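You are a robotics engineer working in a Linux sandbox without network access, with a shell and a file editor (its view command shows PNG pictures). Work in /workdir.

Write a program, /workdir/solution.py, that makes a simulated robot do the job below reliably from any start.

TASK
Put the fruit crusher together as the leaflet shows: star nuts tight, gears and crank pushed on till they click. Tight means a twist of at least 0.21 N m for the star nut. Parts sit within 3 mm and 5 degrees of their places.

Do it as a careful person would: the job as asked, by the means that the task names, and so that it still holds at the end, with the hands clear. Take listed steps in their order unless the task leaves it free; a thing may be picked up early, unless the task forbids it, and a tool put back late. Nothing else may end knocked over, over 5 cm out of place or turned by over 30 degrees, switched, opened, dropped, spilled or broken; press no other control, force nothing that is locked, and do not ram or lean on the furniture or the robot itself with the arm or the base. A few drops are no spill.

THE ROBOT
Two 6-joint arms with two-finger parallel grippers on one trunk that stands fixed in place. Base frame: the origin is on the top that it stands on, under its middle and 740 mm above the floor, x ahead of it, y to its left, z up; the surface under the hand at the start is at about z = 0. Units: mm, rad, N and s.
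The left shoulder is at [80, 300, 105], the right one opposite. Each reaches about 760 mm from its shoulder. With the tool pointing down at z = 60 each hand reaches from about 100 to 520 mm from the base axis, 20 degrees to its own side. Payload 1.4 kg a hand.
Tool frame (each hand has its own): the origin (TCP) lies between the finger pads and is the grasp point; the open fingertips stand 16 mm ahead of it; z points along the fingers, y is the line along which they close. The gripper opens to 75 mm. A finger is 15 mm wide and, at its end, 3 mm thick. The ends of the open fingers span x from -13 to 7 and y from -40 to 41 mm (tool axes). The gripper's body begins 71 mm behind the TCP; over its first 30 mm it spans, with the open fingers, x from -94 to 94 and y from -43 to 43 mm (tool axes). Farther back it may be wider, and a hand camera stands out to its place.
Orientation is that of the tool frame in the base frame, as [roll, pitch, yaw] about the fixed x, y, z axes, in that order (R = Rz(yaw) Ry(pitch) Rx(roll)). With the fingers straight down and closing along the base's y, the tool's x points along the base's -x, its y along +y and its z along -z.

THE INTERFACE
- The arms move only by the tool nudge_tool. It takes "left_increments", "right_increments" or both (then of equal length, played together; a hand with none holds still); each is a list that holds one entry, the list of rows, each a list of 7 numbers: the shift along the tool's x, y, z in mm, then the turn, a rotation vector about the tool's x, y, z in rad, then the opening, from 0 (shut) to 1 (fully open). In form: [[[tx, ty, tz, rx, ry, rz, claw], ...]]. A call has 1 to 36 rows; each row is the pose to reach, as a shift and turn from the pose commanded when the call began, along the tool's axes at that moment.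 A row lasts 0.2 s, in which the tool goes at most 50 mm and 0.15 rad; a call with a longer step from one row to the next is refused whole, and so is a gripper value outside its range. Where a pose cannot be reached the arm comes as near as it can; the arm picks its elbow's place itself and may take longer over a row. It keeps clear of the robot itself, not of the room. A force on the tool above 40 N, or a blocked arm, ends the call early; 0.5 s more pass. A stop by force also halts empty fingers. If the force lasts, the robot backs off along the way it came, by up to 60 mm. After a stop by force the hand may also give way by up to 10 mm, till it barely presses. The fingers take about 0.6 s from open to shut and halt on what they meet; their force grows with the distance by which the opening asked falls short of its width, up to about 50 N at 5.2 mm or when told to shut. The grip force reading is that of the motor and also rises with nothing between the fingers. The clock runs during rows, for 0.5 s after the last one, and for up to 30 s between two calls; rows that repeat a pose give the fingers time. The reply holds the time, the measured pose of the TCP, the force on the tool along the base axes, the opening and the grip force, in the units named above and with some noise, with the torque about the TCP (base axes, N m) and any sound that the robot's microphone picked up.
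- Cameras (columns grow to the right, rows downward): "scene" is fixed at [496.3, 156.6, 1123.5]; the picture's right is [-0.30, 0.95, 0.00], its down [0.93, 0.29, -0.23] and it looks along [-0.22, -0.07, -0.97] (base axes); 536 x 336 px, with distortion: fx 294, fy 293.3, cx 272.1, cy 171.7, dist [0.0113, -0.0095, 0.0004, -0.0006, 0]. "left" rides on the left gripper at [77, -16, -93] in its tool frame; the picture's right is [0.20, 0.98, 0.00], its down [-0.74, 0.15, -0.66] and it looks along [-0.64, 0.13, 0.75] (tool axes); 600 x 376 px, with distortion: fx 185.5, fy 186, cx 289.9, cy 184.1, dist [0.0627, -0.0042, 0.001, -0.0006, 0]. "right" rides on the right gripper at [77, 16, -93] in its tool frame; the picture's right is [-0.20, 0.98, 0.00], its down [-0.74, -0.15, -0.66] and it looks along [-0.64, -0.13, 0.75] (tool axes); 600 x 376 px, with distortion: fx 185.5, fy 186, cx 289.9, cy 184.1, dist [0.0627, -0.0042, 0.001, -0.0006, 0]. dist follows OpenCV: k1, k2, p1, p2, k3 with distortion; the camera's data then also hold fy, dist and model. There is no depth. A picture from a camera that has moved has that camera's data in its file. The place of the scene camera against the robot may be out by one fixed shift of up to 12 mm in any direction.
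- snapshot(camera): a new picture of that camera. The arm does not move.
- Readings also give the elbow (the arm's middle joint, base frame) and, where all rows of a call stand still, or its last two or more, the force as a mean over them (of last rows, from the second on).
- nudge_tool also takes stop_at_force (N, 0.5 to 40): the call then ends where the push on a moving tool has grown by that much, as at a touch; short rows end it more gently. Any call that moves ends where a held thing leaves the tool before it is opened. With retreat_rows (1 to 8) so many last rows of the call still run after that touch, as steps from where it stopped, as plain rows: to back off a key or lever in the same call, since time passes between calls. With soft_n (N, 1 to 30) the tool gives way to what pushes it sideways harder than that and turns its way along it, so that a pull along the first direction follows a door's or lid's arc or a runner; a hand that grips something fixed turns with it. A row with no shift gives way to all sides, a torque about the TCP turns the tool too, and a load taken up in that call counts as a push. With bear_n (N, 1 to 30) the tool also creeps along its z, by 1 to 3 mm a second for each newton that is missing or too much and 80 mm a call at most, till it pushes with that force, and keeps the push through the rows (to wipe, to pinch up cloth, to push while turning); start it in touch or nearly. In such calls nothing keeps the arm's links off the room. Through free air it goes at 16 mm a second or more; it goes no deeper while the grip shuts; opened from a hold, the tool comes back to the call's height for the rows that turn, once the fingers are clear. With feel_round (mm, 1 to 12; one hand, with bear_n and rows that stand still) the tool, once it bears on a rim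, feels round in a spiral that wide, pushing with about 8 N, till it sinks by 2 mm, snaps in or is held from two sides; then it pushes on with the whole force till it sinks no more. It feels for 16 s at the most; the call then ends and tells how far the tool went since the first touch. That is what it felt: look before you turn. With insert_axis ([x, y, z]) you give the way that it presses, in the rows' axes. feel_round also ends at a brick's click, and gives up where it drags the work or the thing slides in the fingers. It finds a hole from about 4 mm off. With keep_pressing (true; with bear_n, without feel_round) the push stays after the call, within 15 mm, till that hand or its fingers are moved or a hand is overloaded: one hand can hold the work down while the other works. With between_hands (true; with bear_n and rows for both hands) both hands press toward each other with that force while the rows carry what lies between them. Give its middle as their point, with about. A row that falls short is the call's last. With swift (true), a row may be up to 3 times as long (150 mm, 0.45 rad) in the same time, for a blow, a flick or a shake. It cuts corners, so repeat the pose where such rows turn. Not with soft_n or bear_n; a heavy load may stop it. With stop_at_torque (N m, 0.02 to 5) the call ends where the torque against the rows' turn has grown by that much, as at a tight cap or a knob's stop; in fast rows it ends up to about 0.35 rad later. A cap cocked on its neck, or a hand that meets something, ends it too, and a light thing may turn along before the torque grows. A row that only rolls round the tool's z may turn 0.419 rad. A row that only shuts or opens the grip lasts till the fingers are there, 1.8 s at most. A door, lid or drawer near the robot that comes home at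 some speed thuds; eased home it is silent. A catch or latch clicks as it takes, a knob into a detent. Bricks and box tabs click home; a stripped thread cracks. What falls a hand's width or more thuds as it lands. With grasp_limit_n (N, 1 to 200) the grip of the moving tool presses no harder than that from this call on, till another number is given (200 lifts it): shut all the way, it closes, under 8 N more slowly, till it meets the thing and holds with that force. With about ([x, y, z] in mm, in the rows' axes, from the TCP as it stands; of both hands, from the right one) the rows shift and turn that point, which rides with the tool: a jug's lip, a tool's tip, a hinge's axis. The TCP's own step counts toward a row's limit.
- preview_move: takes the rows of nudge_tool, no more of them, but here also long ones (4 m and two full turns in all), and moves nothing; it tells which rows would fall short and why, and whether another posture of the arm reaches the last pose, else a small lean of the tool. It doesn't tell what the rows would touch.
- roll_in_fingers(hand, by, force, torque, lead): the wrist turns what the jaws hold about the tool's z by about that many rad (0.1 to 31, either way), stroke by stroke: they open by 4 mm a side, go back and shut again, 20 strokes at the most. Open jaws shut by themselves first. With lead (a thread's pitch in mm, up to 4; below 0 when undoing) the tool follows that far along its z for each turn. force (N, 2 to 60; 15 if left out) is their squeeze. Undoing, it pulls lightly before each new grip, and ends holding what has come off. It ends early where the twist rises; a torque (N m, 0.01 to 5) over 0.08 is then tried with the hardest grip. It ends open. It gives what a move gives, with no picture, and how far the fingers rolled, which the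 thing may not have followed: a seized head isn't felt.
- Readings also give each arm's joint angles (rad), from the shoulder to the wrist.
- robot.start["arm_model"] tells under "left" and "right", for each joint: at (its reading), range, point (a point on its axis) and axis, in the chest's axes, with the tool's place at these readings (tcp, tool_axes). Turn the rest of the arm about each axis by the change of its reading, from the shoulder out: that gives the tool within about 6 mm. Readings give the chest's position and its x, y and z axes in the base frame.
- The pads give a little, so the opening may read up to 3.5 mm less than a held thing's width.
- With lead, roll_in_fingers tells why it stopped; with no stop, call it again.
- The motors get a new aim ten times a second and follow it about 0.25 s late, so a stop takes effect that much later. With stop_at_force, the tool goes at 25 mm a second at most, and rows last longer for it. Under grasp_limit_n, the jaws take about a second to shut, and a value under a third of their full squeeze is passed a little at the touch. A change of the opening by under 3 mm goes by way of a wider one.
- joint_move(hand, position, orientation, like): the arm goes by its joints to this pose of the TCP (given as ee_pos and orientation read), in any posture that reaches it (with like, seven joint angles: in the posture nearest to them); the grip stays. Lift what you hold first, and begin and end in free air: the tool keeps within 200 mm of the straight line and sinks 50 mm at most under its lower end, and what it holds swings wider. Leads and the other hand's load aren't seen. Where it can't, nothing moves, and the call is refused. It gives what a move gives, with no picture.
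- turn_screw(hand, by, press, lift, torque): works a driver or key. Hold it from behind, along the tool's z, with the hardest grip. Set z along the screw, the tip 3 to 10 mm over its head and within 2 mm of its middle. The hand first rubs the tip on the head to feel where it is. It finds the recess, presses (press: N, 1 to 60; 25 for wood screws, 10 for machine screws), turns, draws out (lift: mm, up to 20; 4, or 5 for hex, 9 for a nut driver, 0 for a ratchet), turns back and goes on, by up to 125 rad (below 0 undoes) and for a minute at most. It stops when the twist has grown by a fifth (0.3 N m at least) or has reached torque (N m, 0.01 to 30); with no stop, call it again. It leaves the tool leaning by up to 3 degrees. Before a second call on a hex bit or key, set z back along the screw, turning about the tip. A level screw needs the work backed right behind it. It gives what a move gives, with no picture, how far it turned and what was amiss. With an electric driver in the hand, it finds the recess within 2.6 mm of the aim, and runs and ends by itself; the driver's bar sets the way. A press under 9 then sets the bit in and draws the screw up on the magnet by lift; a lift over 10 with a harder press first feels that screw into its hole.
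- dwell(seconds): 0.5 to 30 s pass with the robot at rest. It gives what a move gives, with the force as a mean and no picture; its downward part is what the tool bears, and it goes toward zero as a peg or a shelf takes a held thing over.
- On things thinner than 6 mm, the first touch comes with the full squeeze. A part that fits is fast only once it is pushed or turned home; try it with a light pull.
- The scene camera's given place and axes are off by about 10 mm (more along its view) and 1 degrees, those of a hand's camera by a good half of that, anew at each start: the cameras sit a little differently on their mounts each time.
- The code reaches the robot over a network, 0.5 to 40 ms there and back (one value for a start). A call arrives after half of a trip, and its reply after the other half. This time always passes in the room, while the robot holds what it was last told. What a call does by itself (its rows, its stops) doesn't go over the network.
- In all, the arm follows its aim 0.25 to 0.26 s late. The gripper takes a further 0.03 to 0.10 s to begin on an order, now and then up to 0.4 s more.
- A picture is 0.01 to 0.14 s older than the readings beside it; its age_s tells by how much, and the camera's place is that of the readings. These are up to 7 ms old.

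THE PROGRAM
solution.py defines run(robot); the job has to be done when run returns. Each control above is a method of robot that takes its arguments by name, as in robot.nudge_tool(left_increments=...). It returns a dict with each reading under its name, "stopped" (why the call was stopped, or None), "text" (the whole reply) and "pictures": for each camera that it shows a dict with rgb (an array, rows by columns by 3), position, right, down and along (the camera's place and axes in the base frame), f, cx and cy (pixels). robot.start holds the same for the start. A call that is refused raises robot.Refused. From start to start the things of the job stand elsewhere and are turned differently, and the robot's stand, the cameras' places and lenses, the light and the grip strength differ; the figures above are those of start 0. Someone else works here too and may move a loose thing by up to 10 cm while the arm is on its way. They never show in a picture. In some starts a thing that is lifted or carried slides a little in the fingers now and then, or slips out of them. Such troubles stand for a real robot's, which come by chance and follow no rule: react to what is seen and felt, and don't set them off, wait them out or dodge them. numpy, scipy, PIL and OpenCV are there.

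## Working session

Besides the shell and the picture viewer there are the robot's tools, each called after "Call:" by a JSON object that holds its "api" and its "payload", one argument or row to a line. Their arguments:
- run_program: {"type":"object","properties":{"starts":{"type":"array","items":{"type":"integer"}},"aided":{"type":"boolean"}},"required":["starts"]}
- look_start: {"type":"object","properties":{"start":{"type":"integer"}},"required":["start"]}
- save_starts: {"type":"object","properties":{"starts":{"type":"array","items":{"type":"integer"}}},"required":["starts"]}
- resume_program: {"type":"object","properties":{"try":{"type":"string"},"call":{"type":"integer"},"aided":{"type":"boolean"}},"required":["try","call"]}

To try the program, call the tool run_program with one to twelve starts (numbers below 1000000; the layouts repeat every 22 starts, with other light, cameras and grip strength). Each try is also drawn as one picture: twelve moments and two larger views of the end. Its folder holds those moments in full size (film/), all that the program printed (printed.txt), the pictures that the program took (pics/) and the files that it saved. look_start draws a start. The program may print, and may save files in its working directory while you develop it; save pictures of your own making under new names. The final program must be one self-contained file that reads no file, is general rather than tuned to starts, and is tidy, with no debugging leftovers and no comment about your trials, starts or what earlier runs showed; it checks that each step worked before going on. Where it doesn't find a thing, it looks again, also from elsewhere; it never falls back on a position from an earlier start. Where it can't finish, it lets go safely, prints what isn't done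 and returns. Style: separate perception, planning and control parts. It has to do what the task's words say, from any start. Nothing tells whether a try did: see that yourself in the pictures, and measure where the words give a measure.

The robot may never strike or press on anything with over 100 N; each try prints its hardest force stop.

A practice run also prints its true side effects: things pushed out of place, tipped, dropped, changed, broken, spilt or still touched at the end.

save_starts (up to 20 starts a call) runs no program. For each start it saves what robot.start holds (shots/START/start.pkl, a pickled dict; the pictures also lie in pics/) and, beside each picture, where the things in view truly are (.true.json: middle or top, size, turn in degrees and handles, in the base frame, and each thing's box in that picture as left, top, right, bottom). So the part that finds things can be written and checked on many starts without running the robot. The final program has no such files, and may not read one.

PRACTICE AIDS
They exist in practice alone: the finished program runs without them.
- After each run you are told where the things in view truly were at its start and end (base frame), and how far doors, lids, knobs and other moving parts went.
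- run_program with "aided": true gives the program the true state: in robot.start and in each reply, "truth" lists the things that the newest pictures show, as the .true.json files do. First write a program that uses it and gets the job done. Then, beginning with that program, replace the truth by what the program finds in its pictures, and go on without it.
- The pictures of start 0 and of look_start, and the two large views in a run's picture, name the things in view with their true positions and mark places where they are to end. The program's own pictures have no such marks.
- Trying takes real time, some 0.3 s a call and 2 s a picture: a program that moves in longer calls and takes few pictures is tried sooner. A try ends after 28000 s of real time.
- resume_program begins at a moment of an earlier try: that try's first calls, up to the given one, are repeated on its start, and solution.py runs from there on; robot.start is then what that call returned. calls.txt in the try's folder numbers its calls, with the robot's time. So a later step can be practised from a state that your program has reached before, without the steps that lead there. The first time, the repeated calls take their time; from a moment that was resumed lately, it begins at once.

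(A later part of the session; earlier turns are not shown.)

```bash
cd /workdir && cat src/h_*.py src/i_*.py src/k_*.py
```

```text
# ======================================================================
# Perception I: pictures, and fitting a shape's edges to a picture
# ======================================================================

def soft_step(x):
    return 1 / (1 + np.exp(-np.clip(x, -20, 20)))


def tint_likeness(colours, board_colour, tint):
    """How much each colour looks like the tint, from 0 to 1, in the light that falls on the board."""
    logs = np.log((np.maximum(colours, 0) + 4) / (board_colour + 4).astype(np.float32))
    light, red, blue = logs[..., 1], logs[..., 0] - logs[..., 1], logs[..., 2] - logs[..., 1]
    if tint == "brass":
        return soft_step((0.5 * red - blue - 0.38) / 0.07)
    if tint == "red":
        return soft_step((red + 0.5 * blue - 0.33) / 0.06)
    green = soft_step((-red - 0.35 * blue - 0.14) / 0.035)
    if tint == "green":
        return green
    if tint == "black":
        dark = soft_step((-light - 1.0 + 1.5 * np.clip(blue - red, 0, 0.35)) / 0.12)
        return dark * (1 - green) * soft_step((0.3 - red) / 0.05) * soft_step((blue + 0.4) / 0.07)
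    neutral = soft_step((blue - red - 0.18) / 0.04) * (1 - green)
    return neutral * soft_step((light + (0.65 if tint == "white" else 1.2)) / 0.13)


class Picture:
    """An image with its lens; covers are the robot's parts, in the camera's axes."""

    def __init__(self, shot, camera):
        self.image = cv2.GaussianBlur(shot["rgb"].astype(np.float32), (0, 0), 0.6)
        self.size = np.array(self.image.shape[1::-1])
        self.focal = np.array([shot["f"], shot.get("fy", shot["f"])])
        self.centre = np.array([shot["cx"], shot["cy"]])
        self.distortion = np.array(shot.get("dist", np.zeros(5)))
        self.camera, self.covers, self.board_colour = camera, [], None

    @property
    def pose(self):
        return self.camera.pose

    def project(self, points):
        """The pixels of points that are given in the camera's axes."""
        depth = np.maximum(points[..., 2], 1e-3)
        x, y = points[..., 0] / depth, points[..., 1] / depth
        k1, k2, p1, p2, _ = self.distortion
        r2 = np.minimum(x * x + y * y, 6)
        gain = 1 + k1 * r2 + k2 * r2 * r2
        return np.stack([x * gain + 2 * p1 * x * y + p2 * (r2 + 2 * x * x),
                         y * gain + p1 * (r2 + 2 * y * y) + 2 * p2 * x * y], -1) * self.focal + self.centre

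    def in_sight(self, points, covers, margin=1.0):
        """Which of the points, given in the camera's axes, are in the image and behind no cover."""
        pixels = self.project(points)
        seen = (points[:, 2] > 20) & (pixels > 3).all(1) & (pixels < self.size - 4).all(1)
        for shape, placed in covers:
            if seen.any():
                back = inverse(placed)
                seen[seen] = ~shape.hides(back[:3, 3], apply(back, points[seen]), margin)
        return seen

    def colours(self, pixels):
        """The colours at a two-dimensional array of pixels."""
        return cv2.remap(self.image, pixels.astype(np.float32), None, cv2.INTER_CUBIC, borderMode=cv2.BORDER_REPLICATE)

    def likeness(self, colours, tint):
        return tint_likeness(colours, self.board_colour, tint)


class Contour:
    """The edges that a shape would show in a picture, and how they move with a twist of the shape."""

    def __init__(self, picture, shape, placed, covers, most=350):
        eye = inverse(placed)[:3, 3]
        edges, outline = shape.edges_seen_from(eye)
        seen = picture.in_sight(apply(placed, edges.points), covers)
        self.share = edges.lengths[seen].sum() / max(edges.lengths.sum(), 1e-6)
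        stride = max(int(math.ceil(seen.sum() / most)), 1)
        index = np.flatnonzero(seen)[::stride]
        self.picture, self.edges, outline = picture, edges[index], outline[index]
        self.outward = unit(self.edges.normals.sum(1))
        self.move_to(placed)
        rays = self.edges.points - eye
        beside = unit(np.cross(rays, self.edges.directions))
        beside *= np.sign((beside * self.outward).sum(1))[:, None]
        passing = rays + beside * np.linalg.norm(rays, axis=1, keepdims=True) * 2 / picture.focal[0]
        self.rim = outline & (self.edges.tints > 0) & ~shape.hides(eye, eye + 3 * passing, 0.0)
        self.outward = np.where(outline[:, None], beside, self.outward)
        self.move_to(placed)
        self.length = stride * self.lengths.sum()
        self.weights = np.minimum(stride * self.lengths, 6) * self.edges.crispness * np.where(outline, 1, 0.6)

    def move_to(self, placed):
        points = self.edges.points
        self.pixels = self.picture.project(apply(placed, points))
        shifted = self.picture.project(apply(placed, points + 0.05 * np.eye(3)[:, None]))
        by_shift = np.moveaxis(shifted - self.pixels, 0, -1) / 0.05
        self.jacobian = np.concatenate([by_shift, np.cross(points[:, None], by_shift)], -1)
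        along = np.einsum("nij,nj->ni", by_shift, self.edges.directions)
        self.lengths = np.linalg.norm(along, axis=1) * self.edges.lengths
        normals = unit(np.c_[-along[:, 1], along[:, 0]])
        self.normals = normals * np.where(np.einsum("ni,nij,nj->n", normals, by_shift, self.outward) < 0, -1, 1)[:, None]
        self.slopes = np.einsum("ni,nij->nj", self.normals, self.jacobian)

    def likeness(self, colours):
        """For colours that are sampled across each edge, how much they look like its tint."""
        result = np.zeros(colours.shape[:2], np.float32)
        for tint in set(self.edges.tints[self.rim]):
            rows = self.rim & (self.edges.tints == tint)
            result[rows] = self.picture.likeness(colours[rows], TINTS[tint])
        return result

    def nearest_edges(self, reach):
        """For each point the way to the likeliest edge along its normal, that edge's clarity, and the tint's fall."""
        steps = np.arange(-math.ceil(2 * reach) - 2.5, math.ceil(2 * reach) + 2.6, 0.5)
        across = self.pixels[:, None] + self.normals[:, None] * steps[:, None]
        along = np.c_[self.normals[:, 1], -self.normals[:, 0]][:, None]
        colours = sum(self.picture.colours(across + k * along) for k in (-1, 0, 1)) / 3
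        slope = np.linalg.norm(colours[:, 2:] - colours[:, :-2], axis=2)[:, 1:-1]
        likeness = self.likeness(colours)
        fall = likeness[:, :-6] - likeness[:, 6:]
        before, here, after, steps = slope[:, :-2], slope[:, 1:-1], slope[:, 2:], steps[3:-3]
        appeal = np.sqrt(here) * np.exp(-0.5 * (steps / (1.5 * reach)) ** 2) * (1 + 1.5 * np.clip(fall, -0.4, 1))
        appeal[(here < before) | (here <= after) | (here < 2.5)] = 0
        rows, best = np.arange(len(appeal)), appeal.argmax(1)
        a, b, c = before[rows, best], here[rows, best], after[rows, best]
        found = appeal[rows, best] > 0
        ways = np.where(found, steps[best] + 0.25 * (a - c) / np.minimum(a - 2 * b + c, -1e-6), 0)
        return ways, found * b / (b + 6), fall[:, len(steps) // 2]

    def search(self, covariance, rng):
        """The twist, within the covariance, that lays the edges best on the picture."""
        pick = rng.permutation(len(self.pixels))[:130]
        pixels, jacobian, normals, rim = self.pixels[pick], self.jacobian[pick], self.normals[pick], self.rim[pick]
        weights, tints = (self.weights[pick] / self.weights[pick].sum()).astype(np.float32), self.edges.tints[pick]
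        wander = self.wander(covariance)
        low = np.maximum(pixels.min(0) - 3 * wander - 8, 0).astype(int)
        high = np.minimum(pixels.max(0) + 3 * wander + 8, self.picture.size).astype(int)
        crop = self.picture.image[low[1]:high[1], low[0]:high[0]]
        dx, dy = (cv2.Sobel(crop, cv2.CV_32F, *order, scale=1 / 8) for order in ((1, 0), (0, 1)))
        xx, xy, yy = (cv2.transform(product, np.ones((1, 3))) for product in (dx * dx, dx * dy, dy * dy))
        layers = [np.sqrt(np.maximum(c * c * xx + 2 * c * s * xy + s * s * yy, 0))
                  for c, s, _ in (map(float, heading(k * PI / 6)) for k in range(6))]
        layers = [layer / (layer + 10) for layer in layers]
        present = sorted(set(tints[rim]))
        layers += [self.picture.likeness(crop, TINTS[tint]) for tint in present]
        edge_layer = np.round(np.arctan2(normals[:, 1], normals[:, 0]) / (PI / 6)).astype(int) % 6
        tint_layer = 6 + np.searchsorted(present, tints[rim])
        prior = np.linalg.inv(covariance)
        mean, scatter = np.zeros(6), covariance
        for blur in np.geomspace(np.clip(wander / 2.5, 1, 4), 0.7, 3 if wander < 4 else 6):
            maps = np.stack([cv2.GaussianBlur(layer, (0, 0), blur) for layer in layers])

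            def read(layer, at):
                at = np.clip(at, 0, (high - low - 1).astype(np.float32)).astype(np.int32)
                return maps[layer, at[..., 1], at[..., 0]]

            twists = rng.multivariate_normal(mean, scatter, 400 if wander < 4 else 900, method="cholesky")
            twists[0] = mean
            at = (twists @ jacobian.reshape(-1, 6).T).reshape(len(twists), -1, 2) + (pixels - low + 0.5)
            at, step = at.astype(np.float32), ((0.8 + 0.6 * blur) * normals[rim]).astype(np.float32)
            scores = read(edge_layer, at) @ weights - 0.002 * ((twists @ prior) * twists).sum(1)
            scores += 0.7 * (read(tint_layer, at[:, rim] - step) - read(tint_layer, at[:, rim] + step)) @ weights[rim]
            elite = twists[np.argsort(-scores)[:25]]
            mean, scatter = elite[:6].mean(0), 1.3 * np.cov(elite.T) + 1e-4 * covariance
        return mean

    def wander(self, covariance):
        """By how many pixels the edges may be off."""
        return math.sqrt(np.percentile(((self.slopes @ covariance) * self.slopes).sum(1), 85))


@dataclass
class Sighting:
    """A shape's pose in a camera's axes, with what the picture tells about it and how well it fits."""
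    placed: np.ndarray
    information: np.ndarray = field(default_factory=lambda: np.zeros((6, 6)))
    pull: np.ndarray = field(default_factory=lambda: np.zeros(6))
    edges: float = 0.0
    tint: float = 0.0
    share: float = 0.0
    length: float = 0.0

    @property
    def score(self):
        return (self.edges + self.tint) / 2


def measure_edges(contour, reach):
    """The ways to the picture's edges, and the weight of each in a least-squares fit."""
    ways, clarity, _ = contour.nearest_edges(reach)
    return ways, clarity * contour.weights / (6 * (0.25 * reach + 0.1) ** 2)


def robust(weights, residuals, reach):
    return weights / (1 + (residuals / (0.7 * reach)) ** 2) ** 2


def judge(contour, placed):
    """The sighting of a shape at the pose that its contour is in."""
    ways, clarity, fall = contour.nearest_edges(0.7)
    weights = robust(clarity * contour.weights / (6 * 0.28 ** 2), ways, 0.7)
    hits = np.minimum(1.6 * clarity, 1) * np.exp(-0.5 * (ways / 0.6) ** 2)
    edges = np.average(hits, weights=contour.weights)
    rim = contour.rim & (contour.weights > 0)
    tint = np.average(fall[rim], weights=contour.weights[rim]) if rim.sum() > 4 else edges
    return Sighting(placed, (contour.slopes.T * weights) @ contour.slopes, contour.slopes.T @ (weights * ways),
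                    edges, tint, contour.share, contour.length)


def fit_shape(picture, shape, expected, covariance, covers, rng):
    """Finds the shape near its expected pose in the camera's axes; covariance is that of a twist of it."""
    contour = Contour(picture, shape, expected, covers)
    if len(contour.pixels) < 12:
        return Sighting(expected, share=contour.share)
    placed, prior = expected, np.linalg.inv(covariance)
    if contour.wander(covariance) > 1.0:
        placed = expected @ from_twist(contour.search(covariance, rng))
        contour = Contour(picture, shape, placed, covers)
    for count, reach in enumerate((2.0, 1.5, 1.0, 0.8, 0.7)):
        if len(contour.pixels) < 12:
            return Sighting(expected, share=contour.share)
        ways, weights = measure_edges(contour, reach)
        strayed, step = to_twist(inverse(expected) @ placed), np.zeros(6)
        for _ in range(4):
            weighted = contour.slopes.T * robust(weights, ways - contour.slopes @ step, reach)
            step = np.linalg.solve(weighted @ contour.slopes + prior, weighted @ ways - prior @ strayed)
        placed = placed @ from_twist(step)
        if count == 1:
            contour = Contour(picture, shape, placed, covers)
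        else:
            contour.move_to(placed)
    return judge(contour, placed)


# ======================================================================
# Perception II: looking at things that are roughly known
# ======================================================================

OPEN_FINGERS = open_fingers_shape()


class Eyes:
    def __init__(self, robot, world):
        self.robot, self.world, self.rng = robot, world, np.random.default_rng(0)
        self.board_hues = {}

    def picture(self, hand):
        """A new picture of a hand's camera."""
        picture = Picture(self.robot.snapshot(camera=hand.name)["pictures"][hand.name], hand.camera)
        bodies = hand.bodies()[:3] + self.world.other(hand).bodies()
        picture.covers = [(shape, inverse(hand.camera.pose) @ placed) for shape, placed in bodies]
        self.gauge_light(picture)
        return picture

    def covers(self, picture, but=None):
        back = inverse(picture.pose)
        return picture.covers + [(thing.shape, back @ thing.pose) for thing in self.world.things
                                 if thing.known and thing is not but]

    def gauge_light(self, picture):
        """Finds the colour that the bare board has in the picture."""
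        board = self.world.board
        grid = np.stack(np.meshgrid(np.arange(-140, 141, 20), np.arange(-400, 401, 20), 0), -1).reshape(-1, 3)
        points = apply(inverse(picture.pose) @ board.pose, grid)
        points = points[picture.in_sight(points, self.covers(picture, board), margin=6.0)]
        colours = self.board_hues.setdefault(picture.camera, [])
        if len(points) > 12 or not colours:
            pixels = picture.project(points)[None] if len(points) > 12 else self.rng.random((1, 500, 2)) * picture.size
            colours.append(np.median(picture.colours(pixels)[0], axis=0))
        hue = np.median([colour / colour[1] for colour in colours], axis=0)
        picture.board_colour = hue * math.sqrt(colours[-1][1] * np.median([colour[1] for colour in colours]))

    def sight(self, picture, thing, slack=0.0):
        """Fits the thing near where it is believed to be; slack is a covariance to search beyond that."""
        covariance = self.world.belief.covariance_of(thing.jacobian_from(picture.camera))
        covariance = 1.5 * covariance + slack + thing.about_middle(thing.pose, spread(0.3, 0.2))
        return fit_shape(picture, thing.shape, inverse(picture.pose) @ thing.pose, covariance,
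                         self.covers(picture, thing), self.rng)

    def accept(self, picture, body, shape, sighting, is_round=False):
        """Takes a sighting into the belief, allowing for errors that all of its edges share."""
        middle = apply(sighting.placed, shape.middle)
        pixel, reach = norm(middle) / picture.focal[0], min(shape.radius, norm(middle) / 2)
        across = math.hypot(0.1, 0.15 * pixel)
        shared = spread((across, across, across * max(norm(middle) / reach, 1)), across / reach / DEG)
        to_body = adjoint(inverse(sighting.placed) @ axes_pose(middle, X, middle))
        shared = to_body @ shared @ to_body.T + is_round * np.diag([0, 0, 0, 0, 0, 1.0])
        damping = np.linalg.inv(np.eye(6) + sighting.information @ shared)

        def pull():
            residual = to_twist(inverse(body.pose) @ picture.pose @ sighting.placed)
            return damping @ (sighting.information @ residual + sighting.pull)

        self.world.belief.fuse(body.jacobian_from(picture.camera), damping @ sighting.information, pull)

    def find_own_fingers(self, hand, picture):
        """Finds how the camera sits on the hand, from the open fingers in its picture."""
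        covariance = self.world.belief.covariance_of(hand.tool.jacobian_from(hand.camera))
        expected = inverse(hand.camera.local)
        sighting = max((fit_shape(picture, OPEN_FINGERS, expected, 1.5 * covariance, [], self.rng) for _ in range(3)),
                       key=lambda s: s.score)
        if sighting.score > 0.45:
            self.accept(picture, hand.tool, OPEN_FINGERS, sighting)
        return sighting
# ======================================================================
# Planning I: clearance and routes through free air
# ======================================================================

class Setback(Exception):
    """A step did not go as planned; the message says what was seen or felt."""


FAR = 30.0
STAND = Shape([cylinder(48, 0, 900, corners=8),
               Solid(grid((-400, -60), (-500, 600), 0)[[0, 1, 3, 2]], grid((-500, -340), (-500, 600), 700)[[0, 1, 3, 2]])]
              + [solid for s in SIGNS for solid in (cylinder(48, 0, 150, at=(60, 300 * s), corners=8),
                                                    box(22, 98, *span(s, 195, 405), 0, 24))], 50.0)
HAND_HULL = np.vstack([PALM.corners, grid((-76, 6), (-48, 48), -60.7), PAD + 20 * Y, PAD - 20 * Y])


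@functools.cache
def hand_skin(shape, fine):
    """Points on a part of the hand; the fine ones lie closest at the fingertips."""
    if not fine:
        return shape.skin(20)
    points = shape.skin(12)
    return np.vstack([points[points[:, 2] < -15], shape.skin(4)[shape.skin(4)[:, 2] > -15]]) if shape in FINGERS else points


class Space:
    """What a hand has to keep clear of."""

    def __init__(self, world, hand, ignore=(), other_arm=True):
        self.world, self.hand = world, hand
        bodies = [(thing.shape, thing.pose) for thing in world.things
                  if thing.known and thing not in ignore and thing.parent is not hand.tool and thing is not world.board]
        bodies += [(STAND, np.eye(4)), (BLOCK, world.board.pose)]
        bodies += world.other(hand).bodies() if other_arm else []
        self.bodies = [(shape, inverse(placed), apply(placed, shape.corners)) for shape, placed in bodies]
        self.on_board = inverse(world.board.pose)

    def height(self, points):
        """How far points are from the board and the table."""
        beside = (np.abs(apply(self.on_board, points)[..., :2]) - self.world.board.shape.high[:2]).max(-1)
        return np.minimum(points[..., 2], np.maximum(beside, points[..., 2] - BOARD_TOP))

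    def distances(self, points, far=FAR):
        """From each point to the nearest body, as far as far."""
        flat = points.reshape(-1, 3)
        result, low, high = np.full(len(flat), far), flat.min(0) - far, flat.max(0) + far
        for shape, back, corners in self.bodies:
            if (corners.max(0) > low).all() and (corners.min(0) < high).all():
                local = apply(back, flat)
                near = np.flatnonzero(((local > shape.low - far) & (local < shape.high + far)).all(1))
                if len(near):
                    result[near] = np.minimum(result[near], shape.outside_by(local[near]))
        return result.reshape(points.shape[:-1])

    def clearance(self, motors, gap, held=None, fine=False):
        """For a stack of joint angles, how far arm, hand and what it holds are from the bodies and from the floor."""
        hand = self.hand
        parts = hand.fingers(np.eye(4), gap) + [(PALM, np.eye(4)), (hand.camera_shape, np.eye(4))]
        skin = [apply(placed, hand_skin(shape, fine)) for shape, placed in parts]
        skin += [apply(held.local, held.shape.skin(15))] if held else []
        links = hand.links_at(motors)
        points = apply(links[5] @ shift(*TOOL_OUT) @ hand.tool.local, np.vstack(skin))
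        balls = np.stack([apply(links[link], middle) for link, middle in LINK_BALLS], 1)
        nearest = np.minimum(self.distances(points), LINK_SHAPES[1].outside_by(
            apply(inverse(links[1]), points).reshape(-1, 3)).reshape(points.shape[:-1])).min(1)
        nearest = np.minimum(nearest, self.distances(balls, FAR + LINK_RADIUS).min(1) - LINK_RADIUS)
        return nearest, np.minimum(self.height(points).min(1), self.height(balls).min(1) - LINK_RADIUS)

    def free(self, motors, gap, held=None, fine=False):
        return np.minimum(*self.clearance(motors, gap, held, fine))

    def route(self, start, goal, gap, held=None):
        """Joint angles to pass through from start to goal, keeping well clear except near those two."""
        hand, rng, ends = self.hand, np.random.default_rng(1), np.array([start, goal])
        tips, margins = hand.tool_at(ends)[:, :3, 3], self.free(ends, gap, held) - 2

        def clear(motors, slope):
            away = np.linalg.norm(hand.tool_at(motors)[:, None, :3, 3] - tips, axis=2)
            return self.free(motors, gap, held) > np.minimum((margins + slope * away).min(1), 12 + 40 * slope)

        @functools.cache
        def passable(a, b, slope):
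            path = np.linspace(stops[a], stops[b], int(sweep(stops[a], stops[b]) / 20) + 5)[1:-1]
            return all(clear(path[k::3], slope).all() for k in (1, 2, 0))

        stops = [start, goal]
        for end in ends:
            tool = hand.tool_at(end)
            stops += [hand.motors_for(moved(tool @ shift(z=-back), up * Z)) for back in (0, 40) for up in (30, 70, 130)]
            stops += [end - angle * np.eye(6)[1] for angle in (0.15, 0.35, 0.6)]
        middle = ends.mean(0) * [1, 0, 0, 0, 0, 1] + [0, -0.1, 1.3, 1.2, PI / 2, 0]
        stops += list(middle + np.linspace(0, 1, 14)[:, None] * rng.normal(0, [0.6, 0.3, 0.3, 0.2, 0.4, 0.6], (14, 6)))
        stops = np.array(stops[:2] + [stop for stop in stops[2:] if joint_room(stop) > -0.02])
        for slope in (0.2, 0.08, 0.01):
            lengths = sweep(stops[:, None], stops) + 150
            if not passable(0, 1, slope):
                lengths[:, 2 + np.flatnonzero(~clear(stops[2:], slope))] = np.inf
            for _ in range(60):
                before, way = dijkstra(lengths, indices=0, return_predecessors=True)[1], [1]
                while way[0] > 0:
                    way.insert(0, before[way[0]])
                if way[0] < 0:
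                    break
                blocked = next((leg for leg in zip(way, way[1:]) if not passable(*leg, slope)), None)
                if not blocked:
                    return list(stops[way[1:]])
                lengths[blocked] = np.inf
        raise Setback(f"no free way for the {hand.name} arm")


def sweep(a, b):
    """Roughly how far the hand's parts travel between two sets of joint angles."""
    return np.linalg.norm((b - a) * [480, 520, 430, 260, 190, 130], axis=-1)


def awkwardness(motors):
    """A cost for postures near the joints' ends, with a folded wrist, or far stretched; infinite if out of reach."""
    room = joint_room(motors)
    cost = (8 * np.maximum(0.2 - room, 0) + 3 * np.maximum(np.abs(motors[..., 4] - PI / 2) - 0.9, 0)
            + 0.1 * np.abs(motors[..., 5]) + np.maximum(1.0 - motors[..., 2], 0))
    return np.where(room > 0.05, cost, np.inf)
```

```bash
cd /workdir && cat src/l_*.py src/m_*.py src/n_*.py
```

```text
# ======================================================================
# Planning II: which hand takes a part, how, and where it is put down on the way
# ======================================================================

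BACK_OFF, LIFT, HOVER = 35.0, 30.0, 5.0
PICK_PLAYS, DROP_PLAYS = (8.0, 4.0), (3.5, 2.0)
HOP_COST = 3.0


class Station:
    """Equivalent poses in which a part is taken or left, and what each grip of each hand costs there.

    The costs start as cheap guesses; the full check is made only for those that a plan relies on.
    """

    def __init__(self, spaces, kind, poses, extra=0.0, way_out=LIFT * Z, taking=False, seat=None):
        self.spaces, self.kind, self.poses, self.way_out, self.taking, self.seat = spaces, kind, poses, way_out, taking, seat
        self.tools = poses[:, None] @ np.array([grip.tool for grip in kind.grips])
        self.costs = np.array([self.guess(space) for space in spaces]) + np.reshape(extra, (-1, 1))
        if seat:
            self.costs[..., [not grip.mounts for grip in kind.grips]] = np.inf
        self.plays = {}

    def guess(self, space):
        hand = space.hand
        costs = np.maximum(awkwardness(hand.motors_for(self.tools)),
                           awkwardness(hand.motors_for(moved(self.tools, self.way_out))))
        tools = self.tools[np.isfinite(costs)]
        lowest = space.height(apply(tools, np.vstack([HAND_HULL, hand.camera_shape.corners[8::2]]))).min(-1)
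        costs[np.isfinite(costs)] += np.where(lowest > -3, 0.5 * (1 + tools[:, 2, 2]), np.inf)
        return costs

    def check(self, arm, variant, grip):
        space, tool, width = self.spaces[arm], self.tools[variant, grip], self.kind.grips[grip].width
        backing = space.hand.motors_for(np.array([moved(tool @ shift(z=-back), up * Z)
                                                  for back, up in ((0, 0), (12, 0), (BACK_OFF, 0), (BACK_OFF, 25))]))
        carrying = space.hand.motors_for(np.array([moved(tool, self.way_out * k) for k in (0.3, 0.6, 1)]))
        best = np.inf, 0.0
        if joint_room(np.vstack([backing[:3], carrying])).min() > 0.03 and joint_room(backing[3]) > -0.1:
            for extra, play in enumerate(PICK_PLAYS if self.taking else DROP_PLAYS):
                if extra < best[0]:
                    beside, above = map(np.min, space.clearance(backing, min(width + 2 * play, FULL_GAP), fine=True))
                    if beside > 0.3 and above > 1.0:
                        best = min(best, (extra + crowding(beside) + 1.5 * max(1 - above / 6, 0) ** 2, play))
        if best[0] < np.inf:
            best = best[0] + crowding(space.clearance(carrying, width, fine=True)[0].min()) / 2, best[1]
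        self.costs[arm, variant, grip] += best[0]
        self.plays[arm, variant, grip] = best[1]


def crowding(clearance):
    return 4 * max(1 - clearance / 8, 0) ** 2 if clearance > 0.3 else np.inf


@dataclass
class Hop:
    """One carry: the hand takes the part at source with the grip and leaves it at target."""
    hand: Hand
    grip: Grip
    source: np.ndarray
    target: np.ndarray
    pick_play: float
    drop_play: float
    final: bool
    cost: float


def cheapest_chain(kind, first, rests, last, most_hops):
    """The cheapest carries from first to last by way of rests, as (cost, [(from, to, arm, grip)])."""
    grip_costs = np.array([grip.cost for grip in kind.grips]) + HOP_COST
    takes, leaves = [first] + [take for _, take in rests], [leave for leave, _ in rests] + [last]
    taking = np.array([(s.costs.min(1) + grip_costs).ravel() for s in takes])
    leaving = np.array([s.costs.min(1).ravel() for s in leaves])
    reached, history, best = np.r_[0, np.full(len(rests), np.inf)], [], (np.inf, [])
    for _ in range(most_hops):
        holding = reached[:, None] + taking
        arriving = holding.min(0) + leaving
        history.append((holding.argmin(0), arriving.argmin(1)))
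        if arriving[-1].min() < best[0]:
            chain, to = [], len(rests)
            for sources, holds in reversed(history):
                chain.insert(0, (takes[sources[holds[to]]], leaves[to], *divmod(holds[to], len(kind.grips))))
                to = sources[holds[to]] - 1
            best = arriving[-1].min(), chain
        reached = np.r_[np.inf, arriving[:-1].min(1)]
    return best


def checked_chain(kind, first, rests, last, most_hops):
    """The first carry of the cheapest chain that stands the full check, or None."""
    for _ in range(1500):
        cost, chain = cheapest_chain(kind, first, rests, last, most_hops)
        if not chain:
            return None
        uses = [(station, arm, station.costs[arm, :, grip].argmin(), grip)
                for source, target, arm, grip in chain for station in (source, target)]
        doubtful = [use for use in uses if use[1:] not in use[0].plays]
        if not doubtful:
            (source, arm, start, grip), (target, _, end, _) = uses[:2]
            return Hop(source.spaces[arm].hand, kind.grips[grip], source.poses[start], target.poses[end],
                       source.plays[arm, start, grip], target.plays[arm, end, grip], target is last, cost)
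        doubtful[0][0].check(*doubtful[0][1:])
    return None


class Planner:
    def __init__(self, world):
        self.world = world

    def seat_station(self, spaces, seat):
        kind, frame = seat.kind, self.world.frame.pose
        poses, extra = frame @ seat.local @ kind.symmetries, 0.0
        if kind is DISH:
            leans = np.array([6, 8, 11])
            poses = np.array([turned(p, -lean * DEG * p[:3, 1], apply(p, (kind.shape.low[0] + 3, 0, 0)))
                              for p in poses for lean in leans])
            extra = np.tile(leans / 5, 2)
        elif kind in (WHITE_ROLLER, BLACK_ROLLER):
            drops = np.array([0, 5, 9])
            poses, extra = np.vstack([moved(poses, drop * Z) for drop in drops]), np.repeat(drops / 4, len(poses))
        return Station(spaces, kind, poses, extra, frame[:3, :3] @ seat.outward * (seat.travel + HOVER), seat=seat)

    def free_spots(self, space, part):
        """Places on the board with room around them: near the part, and near some within easy reach."""
        board, reach = self.world.board, part.shape.radius
        half = board.shape.high[:2] - max(0.8 * reach, 35)
        spots = apply(board.pose, grid(np.linspace(-half[0], half[0], 14), np.linspace(-half[1], half[1], 38), 15))
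        room = space.distances(spots, 150.0) - reach
        wishes = [part.middle[:2], (430, 0), (400, 220), (400, -220), (260, 380), (260, -380)]
        picks = {np.argmin(np.linalg.norm(spots[:, :2] - wish, axis=1) + 6 * np.maximum(55 - room, 0)) for wish in wishes}
        return [spots[k, :2] for k in sorted(picks) if room[k] > 12]

    def rest_stations(self, spaces, part):
        """Pairs of stations, for leaving the part on the board and for taking it up again."""
        kind, pairs = part.kind, []
        rests = kind.rests[:2] if kind is NUT and part.pose[2, 2] < -0.5 else kind.rests[:1]
        tilts = [0.0] + [sign * kind.teeter * share for share in (0.5, 1) for sign in SIGNS if kind.teeter]
        for spot, rest in itertools.product(self.free_spots(spaces[0], part), rests):
            yaws = np.arange(0, 2 * PI / (kind.symmetry if rest[2, 2] > 0.9 else 1) - 0.01, PI / 6)
            for yaw in yaws:
                leans = [(abs(t), turn(t * axis) @ rest) for t in tilts for axis in ((X, Y) if t else (X,))]
                poses = np.array([kind.standing(rot_z(yaw) @ lean, *spot, BOARD_TOP) for _, lean in leans])
                extra = np.repeat([5 * tilt for tilt, _ in leans], kind.symmetry) + norm(spot - part.middle[:2]) / 600
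                pairs.append((Station(spaces, kind, (poses[:, None] @ kind.symmetries).reshape(-1, 4, 4), extra),
                              Station(spaces, kind, poses[0] @ kind.symmetries, 0.2, taking=True)))
        return pairs

    def next_hop(self, part, seat):
        """The first carry on the part's way to its seat."""
        kind = part.kind
        spaces = [Space(self.world, hand, ignore=[part], other_arm=False) for hand in self.world.hands]
        first, last = Station(spaces, kind, part.pose @ kind.symmetries, taking=True), self.seat_station(spaces, seat)
        hop = checked_chain(kind, first, [], last, 1)
        if not hop or hop.cost > 3 * HOP_COST:
            hop = checked_chain(kind, first, self.rest_stations(spaces, part), last, 4) or hop
        if not hop:
            raise Setback(f"no way to take the {kind.name} to its seat")
        return hop


def view_for(space, point, distances, lowest=35 * DEG, toward=None, through=None):
    """Joint angles from which the hand's camera sees the point beside its fingers, with little travel.

    toward is a preferred direction from the point to the camera; the sight line may pass through one thing.
    """
    hand, rng = space.hand, np.random.default_rng(2)
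    count = 4000
    outward = unit(rng.normal(size=(count, 3)) * [1, 1, 0])
    height = rng.uniform(math.sin(lowest), 1, (count, 1))
    outward = outward * np.sqrt(1 - height ** 2) + height * Z
    distance = rng.uniform(*distances, count)
    right = unit(np.cross(rng.normal(size=(count, 3)), outward))
    cameras = np.tile(np.eye(4), (count, 1, 1))
    cameras[:, :3] = np.stack([right, np.cross(right, outward), -outward, point + outward * distance[:, None]], -1)
    cameras = cameras @ rot_x(-rng.uniform(0.3, 0.5, count))
    motors = hand.motors_for(cameras @ inverse(hand.camera.local))
    costs = awkwardness(motors) + sweep(hand.motors, motors) / 500 + (distance - distances[0]) / 60
    if toward is not None:
        costs = costs + 3 * np.arccos(outward @ unit(toward))
    blinds = [(thing.shape, inverse(thing.pose)) for thing in space.world.things if thing.known and thing is not through]
    blinds += [(shape, inverse(placed)) for shape, placed in space.world.other(hand).bodies()]
    for k in np.argsort(np.nan_to_num(costs, nan=np.inf))[:min(np.isfinite(costs).sum(), 150)]:
        line = np.array([cameras[k, :3, 3], point + 12 * outward[k]])
        hidden = any(shape.hides(apply(back, line[0]), apply(back, line[1:]), 3.0)[0] for shape, back in blinds)
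        if not hidden and space.free(motors[k][None], hand.gap, hand.held)[0] > 22:
            return motors[k]
    return None
# ======================================================================
# Control I: moving the soft arms
# ======================================================================

STIFFNESS = np.array([80, 80, 80, 10, 10, 10]) * 1e3
FRICTION_LAG = np.array([4.5, 12, 9, 7, 7.5, 6.5]) * 1e-3
OWN_DROOP = np.array([0, -2.5, 0, 0, 0, 0]) * 1e-3
PARKED = np.array([-0.5, -0.3, 1.6, 1.3, PI / 2, 0])


def motor_angles(reply, hand):
    """The joint readings, refined by the finer reading of the tool's place."""
    angles = np.array(reply[hand.name + "_joint angles"])[[0, 1, 3, 4, 5, 6]]
    jacobian = tool_jacobian(hand.side, angles)[:3]
    miss = np.array(reply[hand.name + "_ee_pos"]) - forward(hand.side, angles)[:3, 3]
    return angles + jacobian.T @ np.linalg.solve(jacobian @ jacobian.T + 1e5 * np.eye(3), miss)


class Arm:
    """Commands one arm. The aim is what its joints are told; they trail it by their friction and their load."""

    def __init__(self, robot, hand, on_reply):
        self.robot, self.hand, self.on_reply = robot, hand, on_reply
        self.direction, self.droop, self.opening = np.zeros(6), OWN_DROOP.copy(), 1.0
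        self.read(robot.start)
        self.aim, self.aim_is_sure = hand.motors, False

    def read(self, reply):
        self.hand.read(motor_angles(reply, self.hand), self.direction)
        self.hand.gap = reply[self.hand.name + "_finger_gap"]

    def make_aim_sure(self):
        """After a stop the robot sets the aim by itself; this sets it to a known one. Needs free air."""
        if not self.aim_is_sure:
            aim = self.hand.motors
            tool = forward(self.hand.side, aim)
            self.on_reply(self.robot.joint_move(
                hand=self.hand.name, position=tool[:3, 3].tolist(),
                orientation=Rotation.from_matrix(tool[:3, :3]).as_euler("xyz").tolist()))
            self.aim, self.aim_is_sure = aim, True

    def play(self, aims, **options):
        """Runs through the aims, a row for each; returns the last reply."""
        rows, last = [], self.aim
        for aim in aims:
            distance, angle = difference(forward(self.hand.side, last), forward(self.hand.side, aim))
            count = int(max(distance / 44, angle / 0.13)) + 1
            rows += list(np.linspace(last, aim, count + 1)[1:])
            last = aim
        while rows:
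            twists = [to_twist(t) for t in inverse(forward(self.hand.side, self.aim)) @ forward(self.hand.side, rows[:36])]
            twists = list(itertools.takewhile(lambda twist: norm(twist[3:]) < 2.2, twists))
            increments = [[[*twist.tolist(), self.opening] for twist in twists]]
            reply = self.robot.nudge_tool(**{self.hand.name + "_increments": increments}, **options)
            self.on_reply(reply)
            self.aim, rows = rows[len(twists) - 1], rows[len(twists):]
            if reply["stopped"] or "out of reach" in reply["text"] or "bear_n" in options:
                self.aim, self.aim_is_sure = self.hand.motors, False
                break
        return reply

    def give(self, motors, force, point, torque=(0, 0, 0)):
        """How far the aim must lie beyond the joints for the hand to press with a force at a point, and a torque."""
        wrench = np.r_[force, np.cross(point, force) + torque]
        return wrench @ adjoint(self.hand.base) @ joint_screws(self.hand.side, motors + self.hand.errors) / STIFFNESS

    def unloaded(self, motors):
        """The aim at which the joints rest at these angles with no pull on them."""
        held = self.hand.held
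        if not held:
            return motors + self.droop
        middle = apply(self.hand.tool_at(motors) @ held.local, held.shape.middle)
        return motors + self.droop + self.give(motors, held.kind.weight * Z, middle)

    def lead(self, path):
        """The aims that draw the joints along the path against their friction."""
        aims, last = [], self.hand.motors.copy()
        for motors in path:
            moving = np.abs(motors - last) > 0.002
            self.direction = np.where(moving, np.sign(motors - last), self.direction)
            last = np.where(moving, motors, last)
            aims.append(self.unloaded(motors) + FRICTION_LAG * self.direction)
        return aims

    def glide(self, path):
        """Follows the path through free air."""
        aims = self.lead(path)
        if self.play(aims + aims[-1:])["stopped"]:
            raise Setback(f"the {self.hand.name} arm was stopped on its way")

    def travel(self, stops):
        """Goes through the stops by its joints, easing into the last."""
        self.make_aim_sure()
        path, last = [], self.hand.motors
        for stop in stops:
            path += list(np.linspace(last, stop, int(sweep(last, stop) / (40 if self.hand.held else 55)) + 2)[1:])
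            last = stop
        before = path[-2] if len(path) > 1 else self.hand.motors
        self.glide(path[:-1] + [before + share * (last - before) for share in (0.7, 0.92, 1.0)])

    def straight(self, tool, step):
        """Joint angles along the straight line from where the tool is to this pose."""
        start = self.hand.tool.pose
        distance, angle = difference(start, tool)
        count = int(max(distance / step, angle / 0.08)) + 1
        path = self.hand.motors_for(np.array([between(start, tool, (k + 1) / count) for k in range(count)]))
        if not ((path > JOINT_LOW + 0.01) & (path < JOINT_HIGH - 0.01)).all():
            raise Setback(f"the {self.hand.name} arm cannot reach that far")
        return path

    def line(self, tool, step=10.0):
        self.glide(self.straight(tool, step))

    def settle(self, tool, tolerance=1.2, tries=4, point=(0, 0, 10)):
        """Corrects until the point, given in the tool's axes, is within the tolerance; returns how far off it is."""
        for attempt in range(tries + 1):
            miss = norm(apply(tool, point) - apply(self.hand.tool.pose, point))
            if attempt == tries or (miss < tolerance and difference(tool, self.hand.tool.pose)[1] < 0.7 * DEG):
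                return miss
            wanted = self.straight(tool, np.inf)[-1]
            error = wanted - self.hand.motors
            moving, onward = np.abs(error) > 0.0018, np.sign(error) == self.direction
            self.direction = np.where(moving, np.sign(error), self.direction)
            aim = np.where(onward, self.aim + error, self.unloaded(wanted) + FRICTION_LAG * self.direction)
            self.play([np.where(moving, aim, self.aim)] * 2)

    def set_gap(self, gap):
        self.opening = float(np.clip(gap / FULL_GAP, 0, 1))
        self.play([self.aim] * 2)
# ======================================================================
# Control II: looking, taking, carrying and putting down
# ======================================================================

GOOD_FIT = 0.45


class Handler:
    def __init__(self, robot):
        self.robot, self.world = robot, World()
        self.arms = {hand: Arm(robot, hand, self.read) for hand in self.world.hands}
        self.eyes, self.planner = Eyes(robot, self.world), Planner(self.world)

    def read(self, reply):
        for arm in self.arms.values():
            arm.read(reply)

    def go(self, hand, motors, gap=FULL_GAP):
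        """Moves through free air; empty fingers open to the gap on the way."""
        arm = self.arms[hand]
        stops = Space(self.world, hand).route(hand.motors, motors, hand.gap if hand.held else gap, hand.held)
        if not hand.held:
            arm.opening = min(gap / FULL_GAP, 1.0)
        arm.travel(stops)

    def park(self, hand):
        if sweep(hand.motors, PARKED) > 60:
            self.go(hand, PARKED)

    def look(self, hand, *things):
        """Takes a picture and learns from it where the frame and the things are; returns those that were seen."""
        picture, seen = self.eyes.picture(hand), []
        for thing in (self.world.frame, *things):
            sighting = self.eyes.sight(picture, thing)
            if sighting.score > GOOD_FIT and sighting.length > 40:
                self.eyes.accept(picture, thing, thing.shape, sighting, thing.kind.round)
                seen.append(thing)
        return seen

    def take(self, hop, part):
        """Grips the part and lifts it; returns the pose in which it is to be left."""
        hand, arm = hop.hand, self.arms[hop.hand]
        hold = inverse(part.pose) @ hop.source @ hop.grip.tool
        self.park(self.world.other(hand))
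        self.go(hand, hand.motors_for(part.pose @ hold @ shift(z=-BACK_OFF)), hop.grip.width + 2 * hop.pick_play)
        if part not in self.look(hand, part):
            raise Setback(f"the {part.kind.name} is not where it was")
        arm.line(part.pose @ hold @ shift(z=-12))
        self.look(hand, part)
        arm.line(part.pose @ hold, 5)
        arm.settle(part.pose @ hold)
        arm.set_gap(0)
        if abs(hand.gap + 1.5 - hop.grip.width) > 4:
            raise Setback(f"the fingers closed to {hand.gap:.0f} mm on the {part.kind.name}")
        x, _, z, _, pitch, _ = to_twist(inverse(hand.tool.pose) @ part.pose @ hold)
        local = shift(x, 0, z) @ rot_y(pitch) @ inverse(hold)
        to_part = adjoint(inverse(local))
        part.put(hand.tool, hand.tool.pose @ local, to_part @ spread((1.2, 0.4, 1.2), (1.2, 2.5, 1.2)) @ to_part.T)
        hand.held = part
        arm.line(moved(hand.tool.pose, LIFT * Z))
        if part not in self.look(hand, part):
            raise Setback(f"the {part.kind.name} is not in the hand")
        return hop.target @ hop.grip.tool @ inverse(hold)

    def let_go(self, hand, play, covariance):
        """Opens the fingers a little and draws them back."""
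        part, arm = hand.held, self.arms[hand]
        part.put(None, part.pose, part.about_middle(part.pose, covariance))
        hand.held = None
        arm.set_gap(hand.gap + 2 + 2 * play)
        arm.line(hand.tool.pose @ shift(z=-BACK_OFF), 8)
```

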